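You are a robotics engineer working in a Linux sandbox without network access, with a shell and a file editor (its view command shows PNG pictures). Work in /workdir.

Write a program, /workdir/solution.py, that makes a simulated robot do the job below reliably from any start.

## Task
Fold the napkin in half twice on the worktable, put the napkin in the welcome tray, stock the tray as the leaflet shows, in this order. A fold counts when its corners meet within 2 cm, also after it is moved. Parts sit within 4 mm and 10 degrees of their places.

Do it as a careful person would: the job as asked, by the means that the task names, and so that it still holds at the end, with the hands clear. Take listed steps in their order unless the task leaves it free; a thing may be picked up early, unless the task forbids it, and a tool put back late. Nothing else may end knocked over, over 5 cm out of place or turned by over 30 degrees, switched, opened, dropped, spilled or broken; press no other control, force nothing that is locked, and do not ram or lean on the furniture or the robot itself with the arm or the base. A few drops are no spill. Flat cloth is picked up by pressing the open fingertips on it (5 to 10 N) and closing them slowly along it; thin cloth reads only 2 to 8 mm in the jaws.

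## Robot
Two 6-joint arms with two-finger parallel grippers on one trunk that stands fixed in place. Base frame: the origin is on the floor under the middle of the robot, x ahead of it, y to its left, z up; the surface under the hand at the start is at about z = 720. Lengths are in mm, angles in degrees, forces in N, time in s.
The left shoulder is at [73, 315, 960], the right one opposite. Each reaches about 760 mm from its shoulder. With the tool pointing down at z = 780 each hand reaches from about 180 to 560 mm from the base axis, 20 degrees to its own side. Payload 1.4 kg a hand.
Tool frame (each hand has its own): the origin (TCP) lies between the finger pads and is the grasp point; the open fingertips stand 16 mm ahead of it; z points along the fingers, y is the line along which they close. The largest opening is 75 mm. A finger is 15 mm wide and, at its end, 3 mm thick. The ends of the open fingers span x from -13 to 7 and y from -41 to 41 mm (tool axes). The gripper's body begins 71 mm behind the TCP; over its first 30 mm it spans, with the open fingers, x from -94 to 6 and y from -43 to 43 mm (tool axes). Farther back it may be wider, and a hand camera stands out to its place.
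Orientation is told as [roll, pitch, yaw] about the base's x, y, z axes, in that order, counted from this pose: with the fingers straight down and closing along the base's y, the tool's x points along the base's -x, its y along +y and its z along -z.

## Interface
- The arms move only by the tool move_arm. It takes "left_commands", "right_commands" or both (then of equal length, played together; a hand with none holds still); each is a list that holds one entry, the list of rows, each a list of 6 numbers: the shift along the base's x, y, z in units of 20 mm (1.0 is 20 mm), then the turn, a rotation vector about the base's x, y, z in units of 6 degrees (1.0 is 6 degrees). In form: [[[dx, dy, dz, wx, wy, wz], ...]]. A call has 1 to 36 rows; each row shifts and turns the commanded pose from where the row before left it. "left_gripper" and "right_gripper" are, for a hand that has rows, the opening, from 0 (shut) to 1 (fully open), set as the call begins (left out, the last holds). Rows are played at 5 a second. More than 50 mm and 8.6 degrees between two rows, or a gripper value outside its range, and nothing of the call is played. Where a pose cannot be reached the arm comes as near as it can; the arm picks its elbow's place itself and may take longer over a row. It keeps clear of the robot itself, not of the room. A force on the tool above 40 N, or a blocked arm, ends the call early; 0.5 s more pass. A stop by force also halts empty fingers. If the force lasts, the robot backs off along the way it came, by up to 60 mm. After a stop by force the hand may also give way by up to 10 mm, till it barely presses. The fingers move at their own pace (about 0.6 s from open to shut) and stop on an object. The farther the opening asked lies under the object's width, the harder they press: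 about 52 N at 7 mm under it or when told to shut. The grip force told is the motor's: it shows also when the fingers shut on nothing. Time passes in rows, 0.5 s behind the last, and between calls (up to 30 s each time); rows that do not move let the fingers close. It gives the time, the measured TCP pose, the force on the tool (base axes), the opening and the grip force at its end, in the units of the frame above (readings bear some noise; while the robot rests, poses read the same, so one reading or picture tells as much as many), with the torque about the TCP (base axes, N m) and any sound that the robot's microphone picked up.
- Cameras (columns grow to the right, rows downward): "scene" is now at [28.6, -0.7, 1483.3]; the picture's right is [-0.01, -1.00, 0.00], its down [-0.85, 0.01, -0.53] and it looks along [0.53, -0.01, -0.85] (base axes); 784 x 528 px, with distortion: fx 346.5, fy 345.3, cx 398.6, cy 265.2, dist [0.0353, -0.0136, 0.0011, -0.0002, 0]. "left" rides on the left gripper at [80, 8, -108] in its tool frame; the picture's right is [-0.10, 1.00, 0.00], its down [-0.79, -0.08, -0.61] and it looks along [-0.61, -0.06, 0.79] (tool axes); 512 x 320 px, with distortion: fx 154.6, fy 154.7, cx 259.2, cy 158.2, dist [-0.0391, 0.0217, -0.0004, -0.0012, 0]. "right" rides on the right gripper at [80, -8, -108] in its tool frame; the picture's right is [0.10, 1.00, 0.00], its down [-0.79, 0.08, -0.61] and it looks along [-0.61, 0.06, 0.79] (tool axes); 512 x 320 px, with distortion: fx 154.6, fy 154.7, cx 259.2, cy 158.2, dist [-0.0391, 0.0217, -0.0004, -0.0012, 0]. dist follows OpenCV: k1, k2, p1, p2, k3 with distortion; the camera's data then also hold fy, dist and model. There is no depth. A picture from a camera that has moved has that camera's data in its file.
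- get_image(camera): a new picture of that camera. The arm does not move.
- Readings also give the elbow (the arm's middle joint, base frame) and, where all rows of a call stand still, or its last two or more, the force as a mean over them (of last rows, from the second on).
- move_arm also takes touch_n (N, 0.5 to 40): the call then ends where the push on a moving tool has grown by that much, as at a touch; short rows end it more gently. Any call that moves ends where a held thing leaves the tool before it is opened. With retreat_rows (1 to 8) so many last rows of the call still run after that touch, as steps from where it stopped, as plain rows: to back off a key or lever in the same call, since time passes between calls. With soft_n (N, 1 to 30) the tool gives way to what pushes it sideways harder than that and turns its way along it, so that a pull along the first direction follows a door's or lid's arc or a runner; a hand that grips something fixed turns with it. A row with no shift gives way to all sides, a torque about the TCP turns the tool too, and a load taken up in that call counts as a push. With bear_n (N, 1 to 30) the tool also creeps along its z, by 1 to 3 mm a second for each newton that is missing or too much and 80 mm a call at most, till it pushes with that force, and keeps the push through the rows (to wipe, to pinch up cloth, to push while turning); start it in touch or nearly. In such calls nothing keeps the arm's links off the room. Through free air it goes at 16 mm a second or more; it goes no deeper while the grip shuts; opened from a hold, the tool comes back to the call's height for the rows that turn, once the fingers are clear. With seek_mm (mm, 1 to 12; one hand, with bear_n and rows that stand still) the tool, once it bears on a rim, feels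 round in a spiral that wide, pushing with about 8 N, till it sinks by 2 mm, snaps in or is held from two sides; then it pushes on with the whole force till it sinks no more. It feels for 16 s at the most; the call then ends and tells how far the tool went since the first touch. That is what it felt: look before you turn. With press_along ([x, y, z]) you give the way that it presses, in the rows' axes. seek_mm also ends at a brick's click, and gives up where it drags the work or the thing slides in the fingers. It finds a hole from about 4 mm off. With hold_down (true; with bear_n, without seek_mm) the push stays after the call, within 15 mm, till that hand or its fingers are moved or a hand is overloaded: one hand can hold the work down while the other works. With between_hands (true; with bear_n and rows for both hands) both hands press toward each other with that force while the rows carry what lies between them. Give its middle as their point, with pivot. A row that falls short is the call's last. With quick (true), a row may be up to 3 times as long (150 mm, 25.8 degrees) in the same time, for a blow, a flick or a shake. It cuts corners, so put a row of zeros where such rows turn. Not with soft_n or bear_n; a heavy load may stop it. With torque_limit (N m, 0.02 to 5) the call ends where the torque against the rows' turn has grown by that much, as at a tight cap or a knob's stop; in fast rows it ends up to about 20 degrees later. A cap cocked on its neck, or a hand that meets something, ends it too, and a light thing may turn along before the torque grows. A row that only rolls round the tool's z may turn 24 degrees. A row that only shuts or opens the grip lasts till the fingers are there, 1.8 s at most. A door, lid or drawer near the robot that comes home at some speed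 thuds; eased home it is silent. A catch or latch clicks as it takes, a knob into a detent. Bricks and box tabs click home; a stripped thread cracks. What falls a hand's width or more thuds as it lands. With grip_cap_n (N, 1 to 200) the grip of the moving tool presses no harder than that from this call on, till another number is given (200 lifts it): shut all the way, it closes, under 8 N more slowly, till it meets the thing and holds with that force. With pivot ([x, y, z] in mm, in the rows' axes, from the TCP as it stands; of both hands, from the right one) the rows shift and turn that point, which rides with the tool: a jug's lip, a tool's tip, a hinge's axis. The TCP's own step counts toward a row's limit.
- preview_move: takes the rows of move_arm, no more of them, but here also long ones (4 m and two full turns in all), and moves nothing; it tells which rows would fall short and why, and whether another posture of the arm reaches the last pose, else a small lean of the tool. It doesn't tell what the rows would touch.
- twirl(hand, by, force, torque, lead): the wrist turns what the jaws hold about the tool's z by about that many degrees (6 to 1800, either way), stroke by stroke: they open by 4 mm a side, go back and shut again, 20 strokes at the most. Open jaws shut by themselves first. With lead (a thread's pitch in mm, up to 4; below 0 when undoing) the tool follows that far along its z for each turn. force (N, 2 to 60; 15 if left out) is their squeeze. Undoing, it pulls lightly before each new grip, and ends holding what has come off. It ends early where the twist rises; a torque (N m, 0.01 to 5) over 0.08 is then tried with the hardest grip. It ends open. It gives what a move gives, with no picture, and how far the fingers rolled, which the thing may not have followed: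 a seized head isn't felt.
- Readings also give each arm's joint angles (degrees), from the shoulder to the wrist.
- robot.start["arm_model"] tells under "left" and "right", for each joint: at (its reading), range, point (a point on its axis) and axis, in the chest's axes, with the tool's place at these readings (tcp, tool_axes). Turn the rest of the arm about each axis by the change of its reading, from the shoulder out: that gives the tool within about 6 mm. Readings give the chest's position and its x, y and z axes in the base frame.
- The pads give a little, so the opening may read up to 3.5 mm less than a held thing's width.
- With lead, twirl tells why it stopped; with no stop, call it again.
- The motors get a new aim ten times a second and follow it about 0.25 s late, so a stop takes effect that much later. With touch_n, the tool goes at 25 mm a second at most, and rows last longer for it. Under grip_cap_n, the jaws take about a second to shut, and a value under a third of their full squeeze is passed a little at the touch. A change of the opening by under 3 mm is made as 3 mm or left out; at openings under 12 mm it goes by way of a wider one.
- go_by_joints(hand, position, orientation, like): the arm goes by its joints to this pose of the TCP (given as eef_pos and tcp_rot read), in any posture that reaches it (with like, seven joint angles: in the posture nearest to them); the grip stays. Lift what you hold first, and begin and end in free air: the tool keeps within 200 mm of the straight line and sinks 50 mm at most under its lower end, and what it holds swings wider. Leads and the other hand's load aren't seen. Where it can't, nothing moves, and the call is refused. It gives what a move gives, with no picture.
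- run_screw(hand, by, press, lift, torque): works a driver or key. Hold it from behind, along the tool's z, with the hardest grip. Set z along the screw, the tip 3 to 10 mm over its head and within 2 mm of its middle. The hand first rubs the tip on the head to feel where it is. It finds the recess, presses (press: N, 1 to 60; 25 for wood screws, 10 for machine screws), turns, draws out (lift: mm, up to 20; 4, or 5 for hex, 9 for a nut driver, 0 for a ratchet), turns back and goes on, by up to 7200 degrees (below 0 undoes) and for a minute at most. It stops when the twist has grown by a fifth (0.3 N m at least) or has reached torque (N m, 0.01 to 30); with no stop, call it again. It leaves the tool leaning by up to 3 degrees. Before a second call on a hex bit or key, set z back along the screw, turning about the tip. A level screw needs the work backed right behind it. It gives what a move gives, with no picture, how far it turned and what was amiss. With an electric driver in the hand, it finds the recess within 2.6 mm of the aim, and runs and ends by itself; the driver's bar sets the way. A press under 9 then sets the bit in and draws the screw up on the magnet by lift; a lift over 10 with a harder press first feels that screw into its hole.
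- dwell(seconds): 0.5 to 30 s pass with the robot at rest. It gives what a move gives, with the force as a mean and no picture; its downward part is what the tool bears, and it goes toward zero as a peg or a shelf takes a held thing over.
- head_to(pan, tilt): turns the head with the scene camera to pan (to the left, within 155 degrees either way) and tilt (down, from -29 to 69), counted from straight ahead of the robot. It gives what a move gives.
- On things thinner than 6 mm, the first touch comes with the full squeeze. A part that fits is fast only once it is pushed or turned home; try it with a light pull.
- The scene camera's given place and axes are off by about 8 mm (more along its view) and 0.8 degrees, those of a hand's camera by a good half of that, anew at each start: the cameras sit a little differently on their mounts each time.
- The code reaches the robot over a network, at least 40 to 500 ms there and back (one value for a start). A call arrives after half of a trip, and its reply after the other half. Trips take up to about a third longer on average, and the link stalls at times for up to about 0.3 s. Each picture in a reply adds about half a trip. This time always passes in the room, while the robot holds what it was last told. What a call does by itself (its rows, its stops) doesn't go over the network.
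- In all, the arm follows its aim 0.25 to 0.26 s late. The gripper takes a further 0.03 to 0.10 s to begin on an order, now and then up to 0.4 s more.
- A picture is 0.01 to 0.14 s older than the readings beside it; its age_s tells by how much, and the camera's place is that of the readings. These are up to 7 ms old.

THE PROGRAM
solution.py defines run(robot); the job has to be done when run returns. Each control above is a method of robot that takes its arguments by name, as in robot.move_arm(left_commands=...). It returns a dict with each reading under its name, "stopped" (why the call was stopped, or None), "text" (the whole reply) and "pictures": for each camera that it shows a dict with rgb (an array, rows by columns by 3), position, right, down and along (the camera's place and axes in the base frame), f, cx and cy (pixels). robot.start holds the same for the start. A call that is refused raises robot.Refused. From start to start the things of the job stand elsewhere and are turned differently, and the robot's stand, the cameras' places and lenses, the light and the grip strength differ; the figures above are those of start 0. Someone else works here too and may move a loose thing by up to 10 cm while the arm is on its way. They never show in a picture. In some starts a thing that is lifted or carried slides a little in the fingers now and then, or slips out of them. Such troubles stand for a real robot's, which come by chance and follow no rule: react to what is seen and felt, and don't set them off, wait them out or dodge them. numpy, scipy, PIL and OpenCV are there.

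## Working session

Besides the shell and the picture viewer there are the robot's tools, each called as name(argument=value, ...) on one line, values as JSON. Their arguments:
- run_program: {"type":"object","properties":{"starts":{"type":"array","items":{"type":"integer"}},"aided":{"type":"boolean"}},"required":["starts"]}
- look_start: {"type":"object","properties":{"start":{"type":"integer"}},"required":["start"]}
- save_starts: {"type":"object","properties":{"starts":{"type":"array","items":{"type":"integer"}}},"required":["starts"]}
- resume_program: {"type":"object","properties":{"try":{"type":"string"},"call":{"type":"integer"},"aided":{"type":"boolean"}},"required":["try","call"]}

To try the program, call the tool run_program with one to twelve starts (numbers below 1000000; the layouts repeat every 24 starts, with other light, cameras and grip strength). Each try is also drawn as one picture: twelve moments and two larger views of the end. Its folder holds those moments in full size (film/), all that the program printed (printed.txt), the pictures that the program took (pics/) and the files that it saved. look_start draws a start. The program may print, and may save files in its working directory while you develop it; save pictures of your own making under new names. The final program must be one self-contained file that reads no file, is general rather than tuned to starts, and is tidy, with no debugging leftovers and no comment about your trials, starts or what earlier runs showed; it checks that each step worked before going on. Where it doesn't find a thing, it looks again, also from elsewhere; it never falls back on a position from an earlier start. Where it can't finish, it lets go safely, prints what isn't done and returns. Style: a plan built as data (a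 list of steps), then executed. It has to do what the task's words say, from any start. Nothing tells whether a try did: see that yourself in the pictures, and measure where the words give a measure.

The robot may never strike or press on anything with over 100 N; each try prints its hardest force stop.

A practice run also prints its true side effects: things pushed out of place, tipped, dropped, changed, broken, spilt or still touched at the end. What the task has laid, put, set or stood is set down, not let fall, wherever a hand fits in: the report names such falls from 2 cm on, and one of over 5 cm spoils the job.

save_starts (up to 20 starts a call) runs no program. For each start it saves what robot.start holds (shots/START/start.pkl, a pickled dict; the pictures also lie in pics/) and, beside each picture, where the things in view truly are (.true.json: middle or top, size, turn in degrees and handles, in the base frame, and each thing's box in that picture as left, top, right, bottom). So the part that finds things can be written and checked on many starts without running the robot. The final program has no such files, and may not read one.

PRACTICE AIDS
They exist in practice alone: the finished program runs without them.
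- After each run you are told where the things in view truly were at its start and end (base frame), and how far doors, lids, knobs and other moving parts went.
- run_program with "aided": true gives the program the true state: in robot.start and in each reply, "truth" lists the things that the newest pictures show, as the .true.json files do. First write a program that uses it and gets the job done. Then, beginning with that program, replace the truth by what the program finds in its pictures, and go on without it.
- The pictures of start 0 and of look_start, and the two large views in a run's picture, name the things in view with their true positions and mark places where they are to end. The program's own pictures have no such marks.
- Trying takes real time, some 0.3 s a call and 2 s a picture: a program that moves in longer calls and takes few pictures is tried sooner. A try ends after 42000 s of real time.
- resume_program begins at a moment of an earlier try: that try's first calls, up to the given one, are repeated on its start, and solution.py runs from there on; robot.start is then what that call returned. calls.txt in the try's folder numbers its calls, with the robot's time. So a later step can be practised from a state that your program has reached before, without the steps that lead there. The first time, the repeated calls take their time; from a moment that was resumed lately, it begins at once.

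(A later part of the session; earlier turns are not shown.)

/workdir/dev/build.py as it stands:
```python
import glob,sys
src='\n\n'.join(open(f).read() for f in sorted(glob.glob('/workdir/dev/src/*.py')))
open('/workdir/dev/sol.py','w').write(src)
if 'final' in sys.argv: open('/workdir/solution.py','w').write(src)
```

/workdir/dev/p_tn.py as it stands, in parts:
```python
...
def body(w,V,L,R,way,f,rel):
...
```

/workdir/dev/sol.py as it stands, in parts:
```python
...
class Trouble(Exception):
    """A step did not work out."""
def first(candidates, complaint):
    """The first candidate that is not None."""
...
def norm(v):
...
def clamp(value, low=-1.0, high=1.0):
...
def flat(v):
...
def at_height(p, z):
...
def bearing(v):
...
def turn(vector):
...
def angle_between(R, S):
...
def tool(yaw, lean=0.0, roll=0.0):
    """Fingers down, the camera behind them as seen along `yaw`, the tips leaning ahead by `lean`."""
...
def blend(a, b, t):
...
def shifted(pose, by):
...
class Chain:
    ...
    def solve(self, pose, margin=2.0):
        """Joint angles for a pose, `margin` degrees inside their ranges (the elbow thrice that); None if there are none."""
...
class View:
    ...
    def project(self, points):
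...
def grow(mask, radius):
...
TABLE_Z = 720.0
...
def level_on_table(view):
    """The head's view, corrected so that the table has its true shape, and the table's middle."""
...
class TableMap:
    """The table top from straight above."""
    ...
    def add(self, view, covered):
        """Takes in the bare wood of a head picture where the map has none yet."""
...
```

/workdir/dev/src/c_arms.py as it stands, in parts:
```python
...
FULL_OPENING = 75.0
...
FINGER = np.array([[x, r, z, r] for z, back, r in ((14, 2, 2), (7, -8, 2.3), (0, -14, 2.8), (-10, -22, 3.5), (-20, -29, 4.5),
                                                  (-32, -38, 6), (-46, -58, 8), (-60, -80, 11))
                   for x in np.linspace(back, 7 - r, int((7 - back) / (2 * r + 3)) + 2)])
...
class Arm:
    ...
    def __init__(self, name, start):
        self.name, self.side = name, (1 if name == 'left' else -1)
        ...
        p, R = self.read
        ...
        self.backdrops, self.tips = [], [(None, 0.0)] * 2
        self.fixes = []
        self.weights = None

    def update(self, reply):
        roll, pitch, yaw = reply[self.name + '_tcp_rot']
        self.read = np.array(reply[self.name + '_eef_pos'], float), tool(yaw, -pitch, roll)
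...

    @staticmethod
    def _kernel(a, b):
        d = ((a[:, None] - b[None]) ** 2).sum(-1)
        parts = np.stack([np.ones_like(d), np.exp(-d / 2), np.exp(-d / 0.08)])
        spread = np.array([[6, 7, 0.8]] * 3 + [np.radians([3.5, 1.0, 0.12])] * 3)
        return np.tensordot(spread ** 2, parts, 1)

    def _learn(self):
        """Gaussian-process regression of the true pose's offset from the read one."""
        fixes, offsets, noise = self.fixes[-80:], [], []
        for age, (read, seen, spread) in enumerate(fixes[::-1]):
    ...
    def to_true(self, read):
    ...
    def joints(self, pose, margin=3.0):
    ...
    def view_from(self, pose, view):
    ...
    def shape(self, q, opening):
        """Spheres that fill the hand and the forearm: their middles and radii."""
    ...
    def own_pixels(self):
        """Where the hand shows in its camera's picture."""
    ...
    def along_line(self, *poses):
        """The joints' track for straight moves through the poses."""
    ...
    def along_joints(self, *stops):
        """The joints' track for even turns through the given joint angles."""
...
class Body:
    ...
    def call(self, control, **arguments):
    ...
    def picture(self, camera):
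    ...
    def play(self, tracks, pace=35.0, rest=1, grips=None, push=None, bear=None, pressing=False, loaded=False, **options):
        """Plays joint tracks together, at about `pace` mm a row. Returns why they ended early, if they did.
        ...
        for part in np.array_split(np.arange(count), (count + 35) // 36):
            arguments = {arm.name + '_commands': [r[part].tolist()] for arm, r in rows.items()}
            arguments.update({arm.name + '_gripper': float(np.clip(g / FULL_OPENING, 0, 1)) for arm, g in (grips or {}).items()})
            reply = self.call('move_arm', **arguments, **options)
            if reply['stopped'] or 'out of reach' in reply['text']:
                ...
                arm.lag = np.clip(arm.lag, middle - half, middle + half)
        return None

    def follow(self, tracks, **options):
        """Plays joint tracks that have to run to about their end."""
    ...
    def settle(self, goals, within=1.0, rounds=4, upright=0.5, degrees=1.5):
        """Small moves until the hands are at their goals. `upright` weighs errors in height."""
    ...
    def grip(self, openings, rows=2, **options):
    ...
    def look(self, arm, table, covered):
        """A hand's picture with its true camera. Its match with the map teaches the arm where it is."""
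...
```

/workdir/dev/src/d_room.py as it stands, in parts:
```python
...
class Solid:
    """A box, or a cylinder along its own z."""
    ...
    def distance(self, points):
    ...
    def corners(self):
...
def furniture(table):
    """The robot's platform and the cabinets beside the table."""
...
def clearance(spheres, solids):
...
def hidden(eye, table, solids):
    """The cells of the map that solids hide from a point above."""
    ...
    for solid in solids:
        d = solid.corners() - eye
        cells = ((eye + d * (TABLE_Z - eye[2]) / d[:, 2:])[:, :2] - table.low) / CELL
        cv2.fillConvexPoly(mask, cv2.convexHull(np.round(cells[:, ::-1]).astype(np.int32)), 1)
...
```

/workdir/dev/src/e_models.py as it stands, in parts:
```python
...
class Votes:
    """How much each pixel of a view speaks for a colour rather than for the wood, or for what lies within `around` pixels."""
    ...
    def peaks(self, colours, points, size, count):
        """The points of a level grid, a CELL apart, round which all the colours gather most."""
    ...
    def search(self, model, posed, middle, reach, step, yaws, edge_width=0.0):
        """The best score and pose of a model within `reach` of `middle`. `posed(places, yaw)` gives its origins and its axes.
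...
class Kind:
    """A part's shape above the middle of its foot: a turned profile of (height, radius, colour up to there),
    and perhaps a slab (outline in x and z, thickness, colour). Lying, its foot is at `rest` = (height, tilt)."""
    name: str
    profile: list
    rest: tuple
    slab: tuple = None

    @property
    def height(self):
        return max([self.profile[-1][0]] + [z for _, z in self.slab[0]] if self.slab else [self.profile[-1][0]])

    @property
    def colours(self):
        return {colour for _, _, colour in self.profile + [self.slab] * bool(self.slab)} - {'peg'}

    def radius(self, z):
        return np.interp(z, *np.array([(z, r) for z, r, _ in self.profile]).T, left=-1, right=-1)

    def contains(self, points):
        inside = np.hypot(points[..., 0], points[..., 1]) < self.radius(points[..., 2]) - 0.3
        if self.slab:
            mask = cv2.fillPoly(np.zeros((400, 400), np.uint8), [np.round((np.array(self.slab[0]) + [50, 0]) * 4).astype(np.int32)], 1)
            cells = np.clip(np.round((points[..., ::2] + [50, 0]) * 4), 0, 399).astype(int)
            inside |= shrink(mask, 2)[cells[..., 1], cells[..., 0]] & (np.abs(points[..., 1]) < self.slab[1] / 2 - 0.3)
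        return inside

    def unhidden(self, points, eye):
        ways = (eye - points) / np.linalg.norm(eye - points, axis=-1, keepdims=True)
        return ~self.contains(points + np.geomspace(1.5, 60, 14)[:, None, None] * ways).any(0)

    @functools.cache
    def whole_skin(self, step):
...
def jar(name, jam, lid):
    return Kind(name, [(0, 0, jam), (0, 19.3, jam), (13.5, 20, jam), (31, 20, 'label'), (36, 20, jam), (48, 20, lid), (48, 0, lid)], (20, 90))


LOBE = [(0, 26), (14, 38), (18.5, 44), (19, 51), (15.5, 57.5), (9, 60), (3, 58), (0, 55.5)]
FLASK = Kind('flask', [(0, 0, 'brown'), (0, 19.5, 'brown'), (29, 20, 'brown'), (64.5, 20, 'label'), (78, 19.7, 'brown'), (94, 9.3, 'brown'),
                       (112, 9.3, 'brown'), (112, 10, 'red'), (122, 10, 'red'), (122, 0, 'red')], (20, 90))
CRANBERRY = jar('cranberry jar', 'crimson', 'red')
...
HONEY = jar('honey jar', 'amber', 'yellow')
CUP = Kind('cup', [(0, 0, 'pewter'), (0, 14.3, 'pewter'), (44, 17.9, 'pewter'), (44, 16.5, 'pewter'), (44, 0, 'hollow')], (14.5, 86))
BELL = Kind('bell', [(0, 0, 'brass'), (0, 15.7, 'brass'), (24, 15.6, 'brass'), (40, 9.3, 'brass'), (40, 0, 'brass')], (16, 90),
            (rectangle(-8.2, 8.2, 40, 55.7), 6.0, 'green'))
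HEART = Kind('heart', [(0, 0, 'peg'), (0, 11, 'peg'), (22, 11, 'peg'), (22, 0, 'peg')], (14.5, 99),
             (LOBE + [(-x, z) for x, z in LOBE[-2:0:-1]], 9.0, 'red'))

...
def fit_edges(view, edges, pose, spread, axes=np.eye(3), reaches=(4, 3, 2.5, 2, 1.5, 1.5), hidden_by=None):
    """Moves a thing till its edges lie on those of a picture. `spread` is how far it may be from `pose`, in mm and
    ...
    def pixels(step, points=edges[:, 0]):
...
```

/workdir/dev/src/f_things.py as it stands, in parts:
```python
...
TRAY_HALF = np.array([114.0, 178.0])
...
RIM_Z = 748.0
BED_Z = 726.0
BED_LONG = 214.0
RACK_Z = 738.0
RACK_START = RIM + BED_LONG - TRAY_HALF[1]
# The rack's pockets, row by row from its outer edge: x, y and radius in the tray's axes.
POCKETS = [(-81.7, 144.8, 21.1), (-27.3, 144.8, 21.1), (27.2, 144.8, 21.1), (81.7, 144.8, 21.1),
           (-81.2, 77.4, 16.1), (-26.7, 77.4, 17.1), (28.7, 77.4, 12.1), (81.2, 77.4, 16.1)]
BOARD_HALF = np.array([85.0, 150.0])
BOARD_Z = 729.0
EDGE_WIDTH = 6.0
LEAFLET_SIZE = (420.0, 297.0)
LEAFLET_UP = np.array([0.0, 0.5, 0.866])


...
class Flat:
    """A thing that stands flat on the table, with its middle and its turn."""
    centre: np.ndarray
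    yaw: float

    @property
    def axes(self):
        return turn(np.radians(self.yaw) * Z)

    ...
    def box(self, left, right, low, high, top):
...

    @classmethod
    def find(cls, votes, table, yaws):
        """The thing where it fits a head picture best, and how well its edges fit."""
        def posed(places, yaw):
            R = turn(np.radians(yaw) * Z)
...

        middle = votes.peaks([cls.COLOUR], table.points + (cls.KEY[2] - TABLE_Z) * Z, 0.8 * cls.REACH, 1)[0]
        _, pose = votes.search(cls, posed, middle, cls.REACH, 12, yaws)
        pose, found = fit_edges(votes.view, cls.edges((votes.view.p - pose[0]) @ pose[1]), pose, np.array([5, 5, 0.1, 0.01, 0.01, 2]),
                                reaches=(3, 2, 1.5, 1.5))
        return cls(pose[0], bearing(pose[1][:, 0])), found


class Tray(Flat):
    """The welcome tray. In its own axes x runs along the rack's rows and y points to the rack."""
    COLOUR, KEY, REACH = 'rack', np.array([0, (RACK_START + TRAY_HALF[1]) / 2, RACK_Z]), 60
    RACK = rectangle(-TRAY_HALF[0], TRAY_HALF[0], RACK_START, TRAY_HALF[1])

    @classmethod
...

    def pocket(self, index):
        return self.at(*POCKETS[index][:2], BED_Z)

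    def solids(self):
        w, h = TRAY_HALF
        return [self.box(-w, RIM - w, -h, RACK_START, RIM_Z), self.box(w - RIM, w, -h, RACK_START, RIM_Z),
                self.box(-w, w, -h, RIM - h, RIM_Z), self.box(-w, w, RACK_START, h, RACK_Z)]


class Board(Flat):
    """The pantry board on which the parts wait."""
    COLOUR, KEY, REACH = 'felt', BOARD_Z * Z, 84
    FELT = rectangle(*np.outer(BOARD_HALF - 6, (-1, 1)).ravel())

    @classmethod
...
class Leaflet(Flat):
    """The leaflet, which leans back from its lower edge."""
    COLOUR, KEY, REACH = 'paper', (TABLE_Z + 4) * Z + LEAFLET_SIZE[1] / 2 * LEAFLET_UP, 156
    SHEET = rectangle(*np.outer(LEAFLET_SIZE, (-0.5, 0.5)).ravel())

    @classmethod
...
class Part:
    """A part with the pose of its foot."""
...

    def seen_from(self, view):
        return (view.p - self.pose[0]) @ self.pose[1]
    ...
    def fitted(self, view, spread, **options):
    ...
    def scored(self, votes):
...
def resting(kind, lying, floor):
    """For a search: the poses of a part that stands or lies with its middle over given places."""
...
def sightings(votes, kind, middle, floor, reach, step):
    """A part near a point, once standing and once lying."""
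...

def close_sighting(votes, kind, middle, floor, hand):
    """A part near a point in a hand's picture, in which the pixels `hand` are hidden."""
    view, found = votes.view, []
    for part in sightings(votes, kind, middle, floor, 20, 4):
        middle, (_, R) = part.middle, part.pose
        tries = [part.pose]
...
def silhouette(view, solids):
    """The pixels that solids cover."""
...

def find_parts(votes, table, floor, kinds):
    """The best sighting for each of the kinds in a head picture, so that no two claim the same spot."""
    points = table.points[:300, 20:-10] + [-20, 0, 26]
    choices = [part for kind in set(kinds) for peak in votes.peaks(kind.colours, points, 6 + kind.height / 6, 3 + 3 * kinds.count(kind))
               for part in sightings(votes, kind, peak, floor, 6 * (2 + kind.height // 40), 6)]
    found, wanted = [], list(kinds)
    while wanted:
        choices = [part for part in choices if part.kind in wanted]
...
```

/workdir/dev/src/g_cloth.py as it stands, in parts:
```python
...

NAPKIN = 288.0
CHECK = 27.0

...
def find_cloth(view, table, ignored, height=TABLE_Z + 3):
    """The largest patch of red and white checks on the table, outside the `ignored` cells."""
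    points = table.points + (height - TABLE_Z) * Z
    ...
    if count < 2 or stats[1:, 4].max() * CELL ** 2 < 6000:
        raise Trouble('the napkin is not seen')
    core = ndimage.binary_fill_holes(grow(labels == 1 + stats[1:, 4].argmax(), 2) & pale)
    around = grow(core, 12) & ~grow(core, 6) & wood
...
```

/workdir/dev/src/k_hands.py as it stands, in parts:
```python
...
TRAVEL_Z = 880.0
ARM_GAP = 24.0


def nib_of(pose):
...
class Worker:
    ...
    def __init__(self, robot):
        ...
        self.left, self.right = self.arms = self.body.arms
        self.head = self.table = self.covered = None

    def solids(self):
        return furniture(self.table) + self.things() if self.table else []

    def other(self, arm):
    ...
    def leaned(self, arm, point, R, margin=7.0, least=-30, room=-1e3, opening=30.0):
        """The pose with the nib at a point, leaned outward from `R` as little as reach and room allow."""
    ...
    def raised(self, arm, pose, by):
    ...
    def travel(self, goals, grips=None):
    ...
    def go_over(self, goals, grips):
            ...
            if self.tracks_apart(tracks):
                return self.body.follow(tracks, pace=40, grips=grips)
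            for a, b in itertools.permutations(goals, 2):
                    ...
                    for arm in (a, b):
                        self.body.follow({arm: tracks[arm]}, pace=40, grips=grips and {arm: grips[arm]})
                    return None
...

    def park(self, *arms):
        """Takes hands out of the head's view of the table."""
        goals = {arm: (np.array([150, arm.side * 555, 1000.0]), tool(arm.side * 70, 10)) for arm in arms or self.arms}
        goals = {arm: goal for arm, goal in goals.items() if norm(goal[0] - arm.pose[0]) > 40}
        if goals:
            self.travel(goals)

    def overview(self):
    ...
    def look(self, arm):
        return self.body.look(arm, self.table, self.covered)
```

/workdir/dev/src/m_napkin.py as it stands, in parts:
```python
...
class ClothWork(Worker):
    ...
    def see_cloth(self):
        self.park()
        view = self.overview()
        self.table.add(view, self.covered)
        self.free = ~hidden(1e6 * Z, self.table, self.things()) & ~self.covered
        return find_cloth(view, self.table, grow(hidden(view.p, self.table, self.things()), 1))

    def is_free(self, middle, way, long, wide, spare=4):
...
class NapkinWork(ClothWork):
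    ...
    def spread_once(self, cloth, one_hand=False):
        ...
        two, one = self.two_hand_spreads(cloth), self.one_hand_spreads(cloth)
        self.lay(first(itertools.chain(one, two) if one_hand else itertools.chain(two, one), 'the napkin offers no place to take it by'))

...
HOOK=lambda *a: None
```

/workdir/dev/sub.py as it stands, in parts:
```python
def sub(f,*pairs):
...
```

View /workdir/start0/pics/000_scene.png

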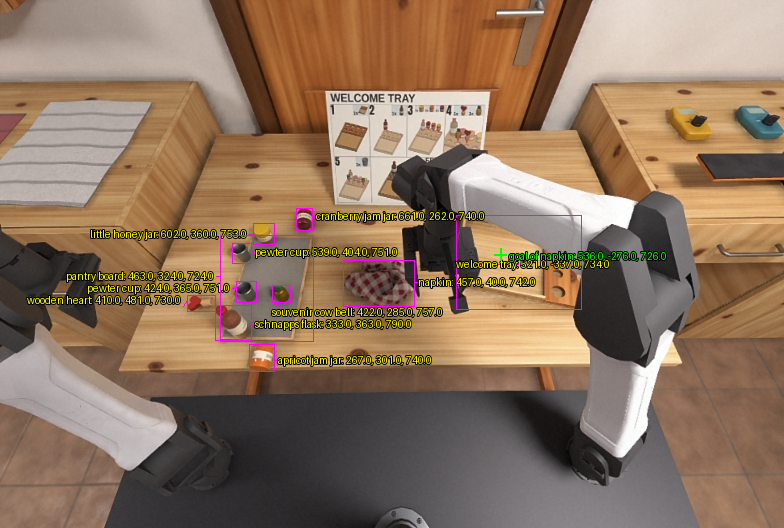

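```bash
cd /workdir/dev; cp -r src src_old10; python - <<'E'
from sub import sub
sub('src/f_things.py',
("RACK_Z = 738.0","RACK_Z = 737.5"),
("""POCKETS = [(-81.7, 144.8, 21.1), (-27.3, 144.8, 21.1), (27.2, 144.8, 21.1), (81.7, 144.8, 21.1),
           (-81.2, 77.4, 16.1), (-26.7, 77.4, 17.1), (28.7, 77.4, 12.1), (81.2, 77.4, 16.1)]""",
"""POCKETS = [(-82.5, 145.3, 21.4), (-27.5, 145.3, 21.4), (27.5, 145.3, 21.4), (82.5, 145.3, 21.4),
           (-82.1, 77.2, 16.4), (-27.0, 77.2, 17.4), (29.0, 77.2, 12.4), (82.1, 77.2, 16.4)]"""),
('''    @classmethod
    def find(cls, votes, table, yaws):
        """The thing where it fits a head picture best, and how well its edges fit."""
''','''    def fitted(self, view, hidden_by):
        edges = self.edges((view.p - self.pose[0]) @ self.axes)
        pose, fit = fit_edges(view, edges, self.pose, np.array([5, 5, 0.1, 0.01, 0.01, 2]), reaches=(3, 2, 1.5, 1.5), hidden_by=hidden_by)
        return type(self)(pose[0], bearing(pose[1][:, 0]), fit)

    @classmethod
    def find(cls, votes, table, known, hidden_by):
        """The thing in a head picture. Where it is `known` and no other place fits clearly better, it stays."""
'''),
('''        middle = votes.peaks([cls.COLOUR], table.points + (cls.KEY[2] - TABLE_Z) * Z, 0.8 * cls.REACH, 1)[0]
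        _, pose = votes.search(cls, posed, middle, cls.REACH, 12, yaws)
        pose, found = fit_edges(votes.view, cls.edges((votes.view.p - pose[0]) @ pose[1]), pose, np.array([5, 5, 0.1, 0.01, 0.01, 2]),
                                reaches=(3, 2, 1.5, 1.5))
        return cls(pose[0], bearing(pose[1][:, 0])), found
''','''        still = known and known.fitted(votes.view, hidden_by)
        if known and still.fit > 0.8 * known.fit:
            return replace(still, fit=known.fit)
        middle = votes.peaks([cls.COLOUR], table.points + (cls.KEY[2] - TABLE_Z) * Z, 0.8 * cls.REACH, 1)[0]
        poses = [votes.search(cls, posed, middle, cls.REACH, 12, yaws)[1] for yaws in cls.YAWS]
        best = max((cls(p, bearing(R[:, 0])).fitted(votes.view, hidden_by) for p, R in poses), key=lambda thing: thing.fit)
        if known:
            return best if best.fit > max(still.fit + 0.15, 0.45) else known
        if best.fit < 0.45:
            raise Trouble(f'the {cls.__name__.lower()} is not seen')
        return best
'''),
("""    centre: np.ndarray
    yaw: float

    @property
    def axes""","""    centre: np.ndarray
    yaw: float
    fit: float = 1.0

    @property
    def axes"""),
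("""RACK_Z]), 60
""","""RACK_Z]), 60
    YAWS = range(0, 180, 10), range(180, 360, 10)
"""),
("""BOARD_Z * Z, 84
""","""BOARD_Z * Z, 84
    YAWS = [range(-180, 0, 10)]
"""),
("""LEAFLET_UP, 156
""","""LEAFLET_UP, 156
    YAWS = [range(-130, -49, 8)]
"""),
('''    def pocket(self, index):
        return self.at(*POCKETS[index][:2], BED_Z)
''','''    @property
    def rack(self):
        """The pose of the middle of the rack's top."""
        return self.at(*self.KEY), self.axes

    @property
    def hull(self):
        return self.box(*np.outer(TRAY_HALF, (-1, 1)).ravel(), RIM_Z)

    def rack_seen(self, view, guess, hidden_by, shifts=(0,)):
        """The rack's pose near a guess as a hand's picture shows it, and how well it fits."""
        edges = self.edges((view.p - guess[0]) @ guess[1] + self.KEY) - [self.KEY, 0 * Z]
        return max((fit_edges(view, edges, shifted(guess, flat(shift)), np.array([5, 5, 3, 1, 1, 3]), reaches=(5, 4, 3, 2, 1.5, 1.5), hidden_by=hidden_by)
                    for shift in itertools.product(shifts, repeat=2)), key=lambda fit: fit[1])

    @classmethod
    def seat(cls, rack, pocket):
        """The pose of a part that sits in a pocket."""
        return rack[0] + rack[1] @ (at_height(POCKETS[pocket], BED_Z) - cls.KEY), rack[1]

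    def floor(self, points):
        x, y, _ = np.moveaxis((points - self.centre) @ self.axes, -1, 0)
        return np.where((np.abs(x) < TRAY_HALF[0]) & (np.abs(y) < TRAY_HALF[1]), np.where(y > RACK_START, RACK_Z, BED_Z + 7), TABLE_Z)
'''),
('''    def seen_from(self, view):''','''    def solids(self):
        (p, R), (top, _, _), radius = self.pose, self.kind.profile[-1], self.kind.widest
        solids = [Solid(p + R[:, 2] * top / 2, R, np.array([radius, radius, top / 2]), True)]
        if self.kind.slab:
            half = np.array([np.max(self.kind.slab[0], axis=0)[0], self.kind.slab[1] / 2, (self.kind.height - top) / 2])
            solids.append(Solid(p + R[:, 2] * (top + half[2]), R, half))
        return solids

    def seen_from(self, view):'''),
('''def close_sighting(votes, kind, middle, floor, hand):
    """A part near a point in a hand's picture, in which the pixels `hand` are hidden."""
    view, found = votes.view, []
    for part in sightings(votes, kind, middle, floor, 20, 4):
''','''def close_sighting(votes, expected, floor, hand):
    """A part near where it is expected in a hand's picture, in which the pixels `hand` are hidden."""
    view, kind, found = votes.view, expected.kind, []
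    for part in sightings(votes, kind, expected.middle, floor, 20, 4) + [expected]:
'''),
('''def find_parts(votes, table, floor, kinds):
    """The best sighting for each of the kinds in a head picture, so that no two claim the same spot."""
    points = table.points[:300, 20:-10] + [-20, 0, 26]
    choices = [part for kind in set(kinds) for peak in votes.peaks(kind.colours, points, 6 + kind.height / 6, 3 + 3 * kinds.count(kind))
               for part in sightings(votes, kind, peak, floor, 6 * (2 + kind.height // 40), 6)]
    found, wanted = [], list(kinds)
''','''def find_parts(votes, table, floor, kinds, known):
    """The best sighting for each of the kinds in a head picture, so that no two claim the same spot.

    A kind is searched for unless its `known` parts still show where they were.
    """
    points = table.points[:300, 20:-10] + [-20, 0, 26]
    choices = [replace(part, score=part.fitted(votes.view, np.array([2, 2, 0.1, 0.1, 0.1, 3]), reaches=(1.5, 1.5)).scored(votes).score)
               for part in known]
    for kind in dict.fromkeys(kinds):
        if sum(part.kind is kind and part.score > SURE for part in choices) < kinds.count(kind):
            for peak in votes.peaks(kind.colours, points, 6 + kind.height / 6, 3 + 3 * kinds.count(kind)):
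                choices += sightings(votes, kind, peak, floor, 6 * (2 + kind.height // 40), 6)
    found, wanted = [], list(kinds)
'''),
("EDGE_WIDTH = 6.0\n","EDGE_WIDTH = 6.0\n# A part's score in a head picture from which on it is surely there.\nSURE = 500.0\n"),
)
sub('src/e_models.py',
('''    and perhaps a slab (outline in x and z, thickness, colour). Lying, its foot is at `rest` = (height, tilt)."""
    name: str
    profile: list
    rest: tuple
    slab: tuple = None
''','''    and perhaps a slab (outline in x and z, thickness, colour). Lying, its foot is at `rest` = (height, tilt).

    It can be taken by its `grips`, the best first: (height, width, the hand's yaw).
    """
    name: str
    profile: list
    rest: tuple
    grips: list
    slab: tuple = None
    squeeze: float = 25.0

    @property
    def widest(self):
        return max(r for _, r, _ in self.profile)
'''),
("(48, 20, lid), (48, 0, lid)], (20, 90))","(48, 20, lid), (48, 0, lid)],\n                (20, 90), [(36, 40, 0)])"),
("(122, 10, 'red'), (122, 0, 'red')], (20, 90))","(122, 10, 'red'), (122, 0, 'red')], (20, 90), [(66, 40, 0), (48, 40, 0)])"),
("(44, 0, 'hollow')], (14.5, 86))","(44, 0, 'hollow')],\n           (14.5, 86), [(33, 35, 0)], squeeze=18.0)"),
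("""(40, 0, 'brass')], (16, 90),
            (rect""","""(40, 0, 'brass')], (16, 90),
            [(50, 6, 0), (25, 31, 90), (25, 31, 0), (25, 31, 45), (25, 31, 135)], (rect"""),
("""(22, 0, 'peg')], (14.5, 99),
             (LOBE""","""(22, 0, 'peg')], (14.5, 99),
             [(46, 9, 0), (48, 38, 90)], (LOBE"""),
)
sub('src/d_room.py',
("""        d = solid.corners() - eye
        cells""","""        d = np.minimum(solid.corners() - eye, [np.inf, np.inf, -20])
        cells"""))
sub('src/c_arms.py',
("""        self.fixes = []
        self.weights = None

    def update""","""        self.fixes = []
        self.weights = None
        self.hold = None

    def update"""))
sub('src/k_hands.py',
("""        self.head = self.table = self.covered = None

    def solids(self):
        return furniture(self.table) + self.things() if self.table else []
""",'''        self.head = self.table = self.tray = self.board = self.leaflet = self.cloth = None
        self.loose, self.seated = [], {}
        self.wanted = []

    @property
    def parts(self):
        return self.loose + [Part(kind, Tray.seat(self.tray.rack, pocket)) for pocket, kind in self.seated.items()]

    def things(self, but=None):
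        return [solid for thing in [self.tray, self.board, self.leaflet] + self.parts if thing is not but for solid in thing.solids()]

    def solids(self, but=None):
        return furniture(self.table) + self.things(but) if self.tray else []

    def floor(self, points):
        return np.maximum(self.board.floor(points), self.tray.floor(points))

    def covered(self, eye):
        """The cells of the map that the large things hide from a point."""
        return grow(hidden(eye, self.table, [self.tray.hull] + self.board.solids() + self.leaflet.solids()), 3)
'''),
("""        return self.body.look(arm, self.table, self.covered)""",
'''        return self.body.look(arm, self.table, self.covered(arm.view_from(arm.pose, arm.camera).p))

    def survey(self, kinds):
        """Maps the table, finds the things on it, and lets the arms learn where they truly are."""
        self.wanted = list(kinds)
        self.park()
        for pan, tilt in HEAD_POSES:
            try:
                self.body.call('head_to', pan=pan, tilt=tilt)
                self.head, middle = level_on_table(self.body.picture('scene'))
                self.table = TableMap(middle)
                self.table.add(self.head, self.table.known)
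                self.find_large_things(self.head)
                break
            except Trouble as trouble:
                complaint = trouble
        else:
            raise complaint
        self.table.known &= ~self.covered(self.head.p)
        self.observe()
        middle = self.cloth.middle if self.cloth else np.r_[self.table.low[0] + 200, 0, 0]
        for back, aside, heights, yaw in ((90, 135, [900], 25), (40, 135, [890], -10), (100, 125, [800, 840, 890], -20)):
            goals = {}
            for arm, z in itertools.product(self.arms, heights):
                if arm not in goals or self.room(arm, arm.joints(goals[arm]), FULL_OPENING) < 25:
                    goals[arm] = self.leaned(arm, at_height(middle + [-back, arm.side * aside, 0], z), tool(-arm.side * yaw))
            self.travel(goals)
            for arm in self.arms:
                self.look(arm)

    def find_large_things(self, view):
        behind = np.any([np.zeros(view.rgb.shape[:2], bool)] + [part.pixels(view) for part in self.parts if self.tray], axis=0)
        leaflet = Leaflet.find(Votes(view, self.table), self.table, self.leaflet, behind)
        votes = Votes(view, self.table, ignored=silhouette(view, leaflet.solids()))
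        self.leaflet, self.board, self.tray = leaflet, Board.find(votes, self.table, self.board, behind), Tray.find(votes, self.table, self.tray, behind)

    def observe(self):
        """Parks the hands and brings what is known of the things up to date with a head picture."""
        self.park()
        view = self.overview()
        self.find_large_things(view)
        self.table.add(view, self.covered(view.p))
        self.cloth = find_cloth(view, self.table, grow(hidden(view.p, self.table, self.things()), 1))
        ignored = grow(silhouette(view, self.leaflet.solids()), 1)
        for part in self.parts[len(self.loose):]:
            ignored |= grow(part.pixels(view), 1)
        if self.cloth:
            ignored |= grow(cv2.fillPoly(np.zeros(ignored.shape, np.uint8), [np.round(view.project(self.cloth.outline)).astype(np.int32)], 1), 2)
        felt, known = grow(silhouette(view, self.board.solids()), 1), self.loose
        for mask in (ignored | silhouette(view, [self.tray.hull]), ignored):
            self.loose = find_parts(Votes(view, self.table, 22, mask, felt), self.table, self.floor, self.wanted, known)
            if not self.seated or all(part.score > SURE / 2 for part in self.loose):
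                break
        self.cloth = find_cloth(view, self.table, grow(hidden(view.p, self.table, self.things()), 1))'''),
("ARM_GAP = 24.0\n","ARM_GAP = 24.0\nHEAD_POSES = [(0, 58), (0, 53), (-8, 60), (8, 60)]\n"),
("""        self.loose, self.seated = [], {}
        self.wanted = []
""","""        self.wanted, self.loose, self.seated = [], [], {}
"""),
("return self.loose + [Part(kind, Tray.seat(self.tray.rack, pocket)) for pocket, kind in self.seated.items()]","return self.loose + [Part(kind, Tray.seat(self.tray.rack, pocket)) for pocket, kind in self.seated.items()]"),
("[part.pixels(view) for part in self.parts if self.tray]","[part.pixels(view) for part in self.parts]"),
)
sub('src/g_cloth.py',
("""        raise Trouble('the napkin is not seen')
""","""        return None
"""),
('outside the `ignored` cells."""','outside the `ignored` cells; None if there is none."""'),
("NAPKIN = 288.0\nCHECK = 27.0","NAPKIN = 291.5\nCHECK = 27.3"))
sub('src/m_napkin.py',
("""        self.park()
        view = self.overview()
        self.table.add(view, self.covered)
        self.free = ~hidden(1e6 * Z, self.table, self.things()) & ~self.covered
        return find_cloth(view, self.table, grow(hidden(view.p, self.table, self.things()), 1))
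""","""        self.observe()
        self.free = ~hidden(1e6 * Z, self.table, self.things()) & ~grow(hidden(1e6 * Z, self.table, [self.tray.hull]), 4)
        return first([self.cloth], 'the napkin is not seen')
"""))
E
cat > src/p_parts.py <<'E'
# ---------------------------------------------------------------- handling the parts

# Points of the pads that may meet a part, the best first.
PADS = np.array([[-1.0, 0, 0], [1, 0, 8], [4, 0, 11]])
LEANS = [*range(-65, 66, 5), -105, -90, -75, 75, 90, 105]
ANY_SPIN = range(0, 360, 15)
POCKET_DEPTH = RACK_Z - BED_Z


@dataclass(eq=False)
class Hold:
    """How a part sits in the fingers: the pose of its foot in the tool's frame, and the point of the pads that meets it."""
    kind: Kind
    foot: tuple
    pad: np.ndarray
    width: float
    cost: float

    def tool_at(self, pose, spin=0):
        R = pose[1] @ turn(math.radians(spin) * Z) @ self.foot[1].T
        return pose[0] - R @ self.foot[0], R

    def part_at(self, pose):
        return Part(self.kind, (pose[0] + pose[1] @ self.foot[0], pose[1] @ self.foot[1]))

    def tilt_cost(self, pose):
        return min((np.degrees(np.arccos(clamp(-self.tool_at(pose, spin)[1][2, 2]))) / 40) ** 2 for spin in range(0, 360, 90))

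    def spheres(self, pose):
        """Spheres round the part for a pose of the tool."""
        radius, (p, R) = max(self.kind.widest, self.width / 2, 16), self.part_at(pose).pose
        heights = np.linspace(radius / 2, self.kind.height - radius / 2, int(self.kind.height / radius) + 1)
        return p + heights[:, None] * R[:, 2], np.full(len(heights), 1.12 * radius)

    def seen(self, pose, view, hand):
        """The hold as a picture shows it, for the part may have slid or swung between the pads."""
        fits = []
        for swing in (0, -12, 12, -25, 25, -40, 40):
            S = turn(np.radians(swing) * Y)
            part = replace(self, foot=(self.pad + S @ (self.foot[0] - self.pad), S @ self.foot[1])).part_at(pose)
            middle = pose[0] + pose[1] @ self.pad
            lever = (middle - part.pose[0]) @ part.pose[1]
            edges = self.kind.edges(part.seen_from(view)) - [lever, 0 * Z]
            (p, R), fit = fit_edges(view, edges, (middle, part.pose[1]), np.array([3, 1.5, 3, 2, 6, 2]), pose[1], (5, 4, 3, 2, 1.5, 1.5), hand)
            fits.append((fit - abs(swing) / 300, (pose[1].T @ (p - R @ lever - pose[0]), pose[1].T @ R)))
            if fits[0][0] > 0.75:
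                break
        fit, foot = max(fits, key=lambda f: f[0])
        HOOK('inhand', self, foot, fit, view, pose, hand)
        return replace(self, foot=foot) if fit > 0.35 else self


@functools.cache
def holds(kind):
    return [Hold(kind, (pad - height * R[2], R.T), pad, width, 0.5 * min(i, 1) + 0.5 * k)
            for (i, (height, width, yaw)), (k, pad), lean in itertools.product(enumerate(kind.grips), enumerate(PADS), LEANS)
            for R in [tool(yaw, lean)]]


def spins_of(kind):
    """The turns about its axis that leave a part as it is."""
    return (0, 180) if kind.slab else ANY_SPIN


@dataclass
class Reach:
    """A hand at a part, with the opening that it has room for."""
    pose: tuple
    opening: float
    cost: float


@dataclass
class Goal:
    """A pose for a part, the turns about its axis that will do as well, and its pocket if it is in one."""
    pose: tuple
    spins: range
    cost: float = 0.0
    pocket: int = None


@dataclass
class Move:
    arm: Arm
    hold: Hold
    pick: Reach
    goal: Goal
    cost: float


class PartWork(Worker):
    """Taking parts, standing them up, handing them over by way of the table and setting them into their pockets."""

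    def reach(self, arm, hold, pose, spins, solids, spares=(24, 14, 8)):
        """The best way for a hand to come down with a hold at a part's pose, or None."""
        choices, best = [], None
        for spin in spins:
            p, R = hold.tool_at(pose, spin)
            if abs(R[2, 1]) < 0.2 and R[2, 2] < -0.4 and arm.chain.solve((p, R), -6) is not None:
                q = arm.joints((p, R), 6)
                if q is not None:
                    choices.append(((np.degrees(np.arccos(clamp(-R[2, 2]))) / 40) ** 2 + (q[5] / 1.7) ** 4 + (q[4] / 2 - 0.785) ** 2, q, (p, R)))
        for cost, q, at in sorted(choices, key=lambda choice: choice[0]):
            if best and cost > best.cost:
                break
            for k, spare in enumerate(spares) if arm.joints(shifted(at, 60 * Z), 4) is not None else ():
                room = self.room_above(arm, q, hold.width + spare, solids)
                total = cost + 0.5 * k + (max(16 - room, 0) / 7) ** 2
                if room > 5 and (not best or total < best.cost):
                    best = Reach(at, hold.width + spare, total)
                if room > 16:
                    break
        return best

    @staticmethod
    def room_above(arm, q, opening, solids):
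        """How much room a hand has on its way straight down to a pose. The fingers need less than the rest."""
        (middles, radii), n = arm.shape(q, opening), 2 * len(FINGER)
        over_table = middles[:, 2] - radii - TABLE_Z
        room = min(over_table[n:].min() - 3, 4 + 3 * over_table[:n].min())
        radii = np.r_[radii[:n] - 3, radii[n:]]
        return room if room < 5 else min(room, clearance((np.vstack([middles + up * Z for up in (0, 20, 50)]), np.tile(radii, 3)), solids))

    def reach_goal(self, arm, hold, goal, solids):
        return self.reach(arm, hold, goal.pose, goal.spins, solids, (16, 8))

    def plan(self, arms, part, goals, useful=lambda pose: True):
        """A cheap move that takes a part to one of the goals, where its pose is `useful`; None if there is none."""
        solids, moves = self.solids(part), []
        for arm in arms if goals else ():
            wanted = len(moves) + 3
            for hold in sorted(holds(part.kind), key=lambda hold: hold.cost + hold.tilt_cost(part.pose) + hold.tilt_cost(goals[0].pose)):
                pick = hold.tilt_cost(goals[0].pose) < 3 and self.reach(arm, hold, part.pose, spins_of(part.kind), solids)
                for goal in goals if pick else ():
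                    put = self.reach_goal(arm, hold, goal, solids)
                    if put and useful(hold.part_at(put.pose).pose):
                        fixed = replace(goal, pose=hold.part_at(put.pose).pose, spins=spins_of(part.kind) if goal.spins is ANY_SPIN else goal.spins)
                        moves.append(Move(arm, hold, pick, fixed, hold.cost + pick.cost + put.cost + goal.cost))
                        break
                if len(moves) >= wanted:
                    break
        return min(moves, key=lambda move: move.cost, default=None)

    def spots(self, wish, part=None, count=10, apart=45):
        """Free spots of the table with their costs, roomy ones near a wished point first."""
        points = self.table.points[25:190:8, 40:-40:8].reshape(-1, 3) + 15 * Z
        room = np.min([solid.distance(points - 10 * Z) for solid in self.things(part) + [self.tray.hull]], axis=0)
        if self.cloth:
            outline = self.cloth.outline[:, :2].astype(np.float32)
            room = np.minimum(room, [-cv2.pointPolygonTest(outline, tuple(p[:2]), True) for p in points])
        costs = np.linalg.norm(points[:, :2] - wish[:2], axis=1) / 150 + (np.maximum(90 - room, 0) / 35) ** 2 + 1e3 * (room < 38)
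        found = []
        for i in np.argsort(costs):
            if len(found) < count and costs[i] < 1e3 and all(norm(flat(points[i] - other)) > apart for _, other in found):
                found.append((costs[i], at_height(points[i], TABLE_Z)))
        return found

    @property
    def middle(self):
        """The place on the table that both hands reach best."""
        return np.array([self.table.low[0] + 105, 0, TABLE_Z])

    def standing_goals(self, wish, part=None, **options):
        return [Goal((spot, np.eye(3)), ANY_SPIN, cost) for cost, spot in self.spots(wish, part, **options)]

    def lying_goals(self, kind, wish, part=None):
        return [Goal((p[0], R), (0, 180), cost) for cost, spot in self.spots(wish, part, 3, 70) for yaw in range(0, 360, 30)
                for p, R in [resting(kind, True, self.floor)(spot[None], yaw)]]

    def next_move(self, part, pocket):
        """The move that brings a part nearest to its pocket."""
        kind, solids = part.kind, self.solids(part)
        seat = Goal(Tray.seat(self.tray.rack, pocket), spins_of(kind), pocket=pocket)
        fitting = (hold for hold in sorted(holds(kind), key=lambda hold: hold.cost + 2 * hold.tilt_cost(seat.pose))
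                   if self.reach_goal(self.right, hold, seat, solids))
        onward = list(itertools.islice(fitting, 12))
        if not onward:
            raise Trouble(f'the pocket for the {kind.name} is out of reach')

        def goes_on(pose):
            return any(self.reach(self.right, hold, pose, spins_of(kind), solids) for hold in onward)

        def stands_up(pose):
            return self.plan(self.arms, replace(part, pose=pose), standing[:3])

        def moves():
            if not part.lying:
                yield self.plan([self.right], part, [seat])
            yield self.plan(self.arms, part, standing, goes_on)
            yield self.plan(self.arms, part, self.standing_goals(self.middle + 150 * Y, part, count=16, apart=80) * part.lying)
            yield self.plan(self.arms, part, self.lying_goals(kind, self.middle + [40, 60, 0], part) * part.lying, stands_up)

        standing = self.standing_goals(self.middle, part)
        return next(filter(None, moves()), None)

    def way_aside(self, part, wish):
        """A move that takes a part to a free spot near a point."""
        return (self.plan(self.arms, part, self.standing_goals(wish, part))
                or self.plan(self.arms, part, self.lying_goals(part.kind, wish, part) * part.lying))

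    def sight(self, arm, part):
        """Looks at a loose part from above and corrects what is known of it."""
        view, hand = self.look(arm), arm.own_pixels()
        others = np.any([hand & False] + [other.pixels(view) for other in self.parts if other is not part
                                          and norm(other.middle - part.middle) < 120], axis=0)
        votes = Votes(view, self.table, 45, hand | others & ~part.pixels(view), grow(silhouette(view, self.board.solids()), 2))
        seen = close_sighting(votes, part, self.floor, hand)
        HOOK('sight', part, seen, view)
        if seen.score * seen.fit < 200:
            raise Trouble(f'the {part.kind.name} is not where it was seen')
        part.pose = seen.pose
        if seen.pose[1][2, 2] > 0.993:
            part.pose = seen.middle - seen.kind.height / 2 * Z, turn(np.radians(bearing(seen.pose[1][:, 0])) * Z)

    def pick(self, part, planner):
        """Takes a part as a planner wants it. Returns the goal."""
        move = first([planner()], f'no hand can take the {part.kind.name}')
        for _ in range(4):
            arm, hovered = move.arm, move.pick.pose
            self.travel({arm: self.raised(arm, hovered, 65), **self.parking(self.other(arm))}, {arm: FULL_OPENING})
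            self.sight(arm, part)
            near = [spin for spin in spins_of(part.kind) if angle_between(move.hold.tool_at(part.pose, spin)[1], hovered[1]) < 25]
            pick = self.reach(arm, move.hold, part.pose, near, self.solids(part))
            if pick and norm(pick.pose[0] - hovered[0]) < 30:
                break
            move = first([planner()], f'no hand can take the {part.kind.name}')
        else:
            raise Trouble(f'the {part.kind.name} is seen differently each time')
        self.body.move({arm: [shifted(pick.pose, 45 * Z)]}, pace=14, grips={arm: pick.opening})
        self.body.move({arm: [shifted(pick.pose, 1 * Z)]}, pace=10)
        self.body.settle({arm: pick.pose}, within=1.5, rounds=2, upright=1.0, degrees=2.5)
        HOOK('atpick', arm, pick, move)
        self.body.grip({arm: 0}, rows=8, grip_cap_n=part.kind.squeeze)
        arm.hold = move.hold
        self.check_hold(arm)
        self.loose.remove(part)
        return arm, move.goal

    @staticmethod
    def check_hold(arm):
        hold = arm.hold
        if not (max(hold.width - 9, 1.5) < arm.opening < hold.width + 6 and arm.squeeze > 2):
            arm.hold = None
            raise Trouble(f'the {hold.kind.name} is not in the fingers')

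    def low_way(self, arm, goal):
        """A joint track that takes a held part to a pose, no higher than it must go to clear the things."""
        hold, solids = arm.hold, self.solids()

        def spheres(q):
            return tuple(map(np.concatenate, zip(arm.shape(q, hold.width), hold.spheres(arm.to_true(arm.chain.pose(q))))))

        def at_level(q, level, least=-1e3):
            for _ in range(2):
                middles, radii = spheres(q)
                p, R = arm.to_true(arm.chain.pose(q))
                try:
                    q = arm.joints(self.leaned(arm, nib_of((p, R)) + max(level - (middles[:, 2] - radii).min(), least) * Z, R, 3.0), 1)
                except Trouble:
                    break
            return q

        end = first([arm.joints(goal, 1)], f'the {arm.name} hand cannot reach {goal[0].round()}')
        for level in TABLE_Z + np.array([8, 25, 42, 60, 80, 110, 150, 200]):
            a, b = at_level(arm.q, level, 0), at_level(end, level, 0)
            over = [a] + [at_level(q, level) for q in np.linspace(a, b, int(np.abs(b - a).max() / 0.12) + 3)[1:-1]] + [b]
            if all(clearance(spheres(q), solids) > 7 for q in over):
                break
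        HOOK('level', level - TABLE_Z)
        rise, fall = (self.joints_between(arm, *ends) for ends in ((arm.q, a), (b, end)))
        return arm.along_joints(*rise, *over, *fall, end)

    @staticmethod
    def joints_between(arm, a, b):
        between = (arm.chain.solve(blend(arm.chain.pose(a), arm.chain.pose(b), t), 1) for t in (0.25, 0.5, 0.75))
        return [q for q in between if q is not None]

    def bring_over(self, arm, goal, height):
        """Carries the held part to above a goal, and looks how it sits in the fingers there. Returns the picture and the part's pose to be."""
        for _ in range(3):
            put = first([self.reach_goal(arm, arm.hold, goal, self.solids())], f'the {arm.hold.kind.name} cannot be set down as it is held')
            pose = arm.hold.part_at(put.pose).pose
            self.body.follow({arm: self.low_way(arm, shifted(put.pose, height * Z))}, pace=24, rest=2)
            self.check_hold(arm)
            view = self.look(arm)
            arm.hold = arm.hold.seen(arm.pose, view, arm.own_pixels())
            again = self.reach(arm, arm.hold, pose, [0], self.solids(), (16, 8))
            if again and angle_between(again.pose[1], put.pose[1]) < 10:
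                return view, pose, again.opening
        raise Trouble(f'the {arm.hold.kind.name} keeps turning in the fingers')

    def release(self, arm, opening):
        arm.hold = None
        self.body.grip({arm: opening}, rows=4)
        self.body.move({arm: [self.raised(arm, arm.pose, 25), self.raised(arm, arm.pose, 65)]}, pace=12)

    def set_down(self, arm, goal):
        _, pose, opening = self.bring_over(arm, goal, 16)
        at = arm.hold.tool_at(pose)
        self.body.move({arm: [shifted(at, 6 * Z)]}, pace=8)
        self.body.move({arm: [shifted(at, -1.5 * Z)]}, pace=5, rest=2, push={arm: -2.0 * Z}, pressing=True)
        HOOK('set', arm, pose)
        part = arm.hold.part_at(arm.pose)
        self.loose.append(replace(part, pose=(at_height(part.pose[0], pose[0][2]), pose[1])))
        self.release(arm, opening)

    def aim(self, arm, rack, pocket, spin, view, shifts=(0,)):
        """The rack's pose in a picture, and the tool's pose that seats the held part."""
        held = arm.hold.part_at(arm.pose).pixels(view)
        behind = np.any([arm.own_pixels(), held] + [Part(kind, Tray.seat(rack, k)).pixels(view) for k, kind in self.seated.items()], axis=0)
        rack, fit = self.tray.rack_seen(view, rack, grow(behind, 1), shifts)
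        HOOK('rack', rack, fit, view, behind)
        if fit < 0.4:
            raise Trouble('the tray is not where it was seen')
        return rack, arm.hold.tool_at(Tray.seat(rack, pocket), spin)

    def glance(self, arm):
        """A hand's picture as seen from where the hand is believed to be."""
        return arm.view_from(arm.pose, self.body.picture(arm.name))

    def insert(self, arm, goal):
        """Sets the held part into its pocket, guided by pictures that show both."""
        view, pose, opening = self.bring_over(arm, goal, POCKET_DEPTH + 20)
        kind, pocket, spin = arm.hold.kind, goal.pocket, bearing(pose[1][:, 0]) - self.tray.yaw
        rack, at = self.aim(arm, self.tray.rack, pocket, spin, view, (0, -10, 10))
        for attempt in range(4):
            over = shifted(at, (POCKET_DEPTH + 3) * Z)
            self.body.move({arm: [over]}, pace=6)
            for _ in range(3):
                self.body.settle({arm: over}, within=0.6, rounds=3, upright=0.3, degrees=2.0)
                view = self.glance(arm)
                arm.hold = arm.hold.seen(arm.pose, view, arm.own_pixels())
                rack, at = self.aim(arm, rack, pocket, spin, view)
                over = shifted(at, (POCKET_DEPTH + 3) * Z)
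                off = arm.hold.part_at(arm.pose).pose[0] - Tray.seat(rack, pocket)[0]
                HOOK('off', off, arm)
                if norm(flat(off)) < 0.8:
                    break
            self.body.move({arm: [at]}, pace=4, rest=2, push={arm: -3.0 * Z}, pressing=True)
            HOOK('down', arm, at)
            if arm.pose[0][2] > at[0][2] + 4.5 and attempt:
                reply = self.body.call('move_arm', **{arm.name + '_commands': [[[0.0] * 6] * 2]}, bear_n=8, seek_mm=4, press_along=[0, 0, -1])
                arm.lag = np.zeros(6)
                HOOK('seek', arm, at, reply)
            self.check_hold(arm)
            if arm.pose[0][2] < at[0][2] + 4.5:
                break
        else:
            raise Trouble(f'the {kind.name} does not go into its pocket')
        self.release(arm, opening)
        self.wanted.remove(kind)
        self.seated[pocket] = kind
        HOOK('seated', arm, kind, rack, pocket)

    def rid_of(self, arm):
        """Empties a hand after a mishap."""
        try:
            if arm.hold:
                self.check_hold(arm)
                self.body.move({arm: [self.raised(arm, arm.pose, 15)]}, pace=8)
                goals = self.standing_goals(self.middle) + self.lying_goals(arm.hold.kind, self.middle)
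                self.set_down(arm, first((goal for goal in goals if self.reach_goal(arm, arm.hold, goal, self.solids())), 'no place'))
        except Trouble:
            if arm.hold:
                lowest = (arm.hold.spheres(arm.pose)[0][:, 2].min() - arm.hold.kind.widest / 2 - TABLE_Z)
                self.body.play({arm: arm.along_line(shifted(arm.pose, -lowest * Z))}, pace=6, touch_n=8)
        if nib_of(arm.pose)[2] < TRAVEL_Z - 40:
            self.release(arm, min(arm.opening + 16, FULL_OPENING))

    def make(self, part, planner):
        """Makes the move that a planner gives for a part."""
        try:
            arm, goal = self.pick(part, planner)
            (self.set_down if goal.pocket is None else self.insert)(arm, goal)
        except Trouble:
            for arm in self.arms:
                self.rid_of(arm)
            raise

    def stock(self, kind, pocket):
        """Brings a part of a kind into its pocket."""
        complaint = Trouble(f'the {kind.name} does not get into its pocket')
        for _ in range(10):
            try:
                self.observe()
                part = min((part for part in self.loose if part.kind is kind), key=lambda part: norm(part.middle - self.middle), default=None)
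                first([part], f'the {kind.name} is not seen')
                self.make(part, functools.partial(self.next_move, part, pocket))
            except Trouble as trouble:
                complaint = trouble
                HOOK('trouble', trouble)
            if pocket in self.seated:
                return
        raise complaint
E
python - <<'E'
from sub import sub
sub('src/k_hands.py',
('''    def park(self, *arms):
        """Takes hands out of the head's view of the table."""
        goals = {arm: (np.array([150, arm.side * 555, 1000.0]), tool(arm.side * 70, 10)) for arm in arms or self.arms}
        goals = {arm: goal for arm, goal in goals.items() if norm(goal[0] - arm.pose[0]) > 40}
        if goals:
            self.travel(goals)
''','''    @staticmethod
    def parking(*arms):
        """The goals that take hands out of the head's view of the table."""
        goals = {arm: (np.array([150, arm.side * 555, 1000.0]), tool(arm.side * 70, 10)) for arm in arms}
        return {arm: goal for arm, goal in goals.items() if norm(goal[0] - arm.pose[0]) > 40}

    def park(self):
        if self.parking(*self.arms):
            self.travel(self.parking(*self.arms))
'''))
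sub('src/p_parts.py',(", **self.parking(self.other(arm))}, {arm: FULL_OPENING})",", **self.parking(self.other(arm))}, dict.fromkeys(self.arms, FULL_OPENING))"))
sub('src/k_hands.py',("                return self.body.follow(tracks, pace=40, grips=grips)","                return self.body.follow(tracks, pace=40, grips=grips)"))
sub('src/c_arms.py',("for arm, g in (grips or {}).items()})","for arm, g in (grips or {}).items() if arm in tracks})"))
sub('src/k_hands.py',("grips=grips and {arm: grips[arm]})","grips=grips)"))
E
python build.py && python -c "import sol"
```

```text
(no output)
```

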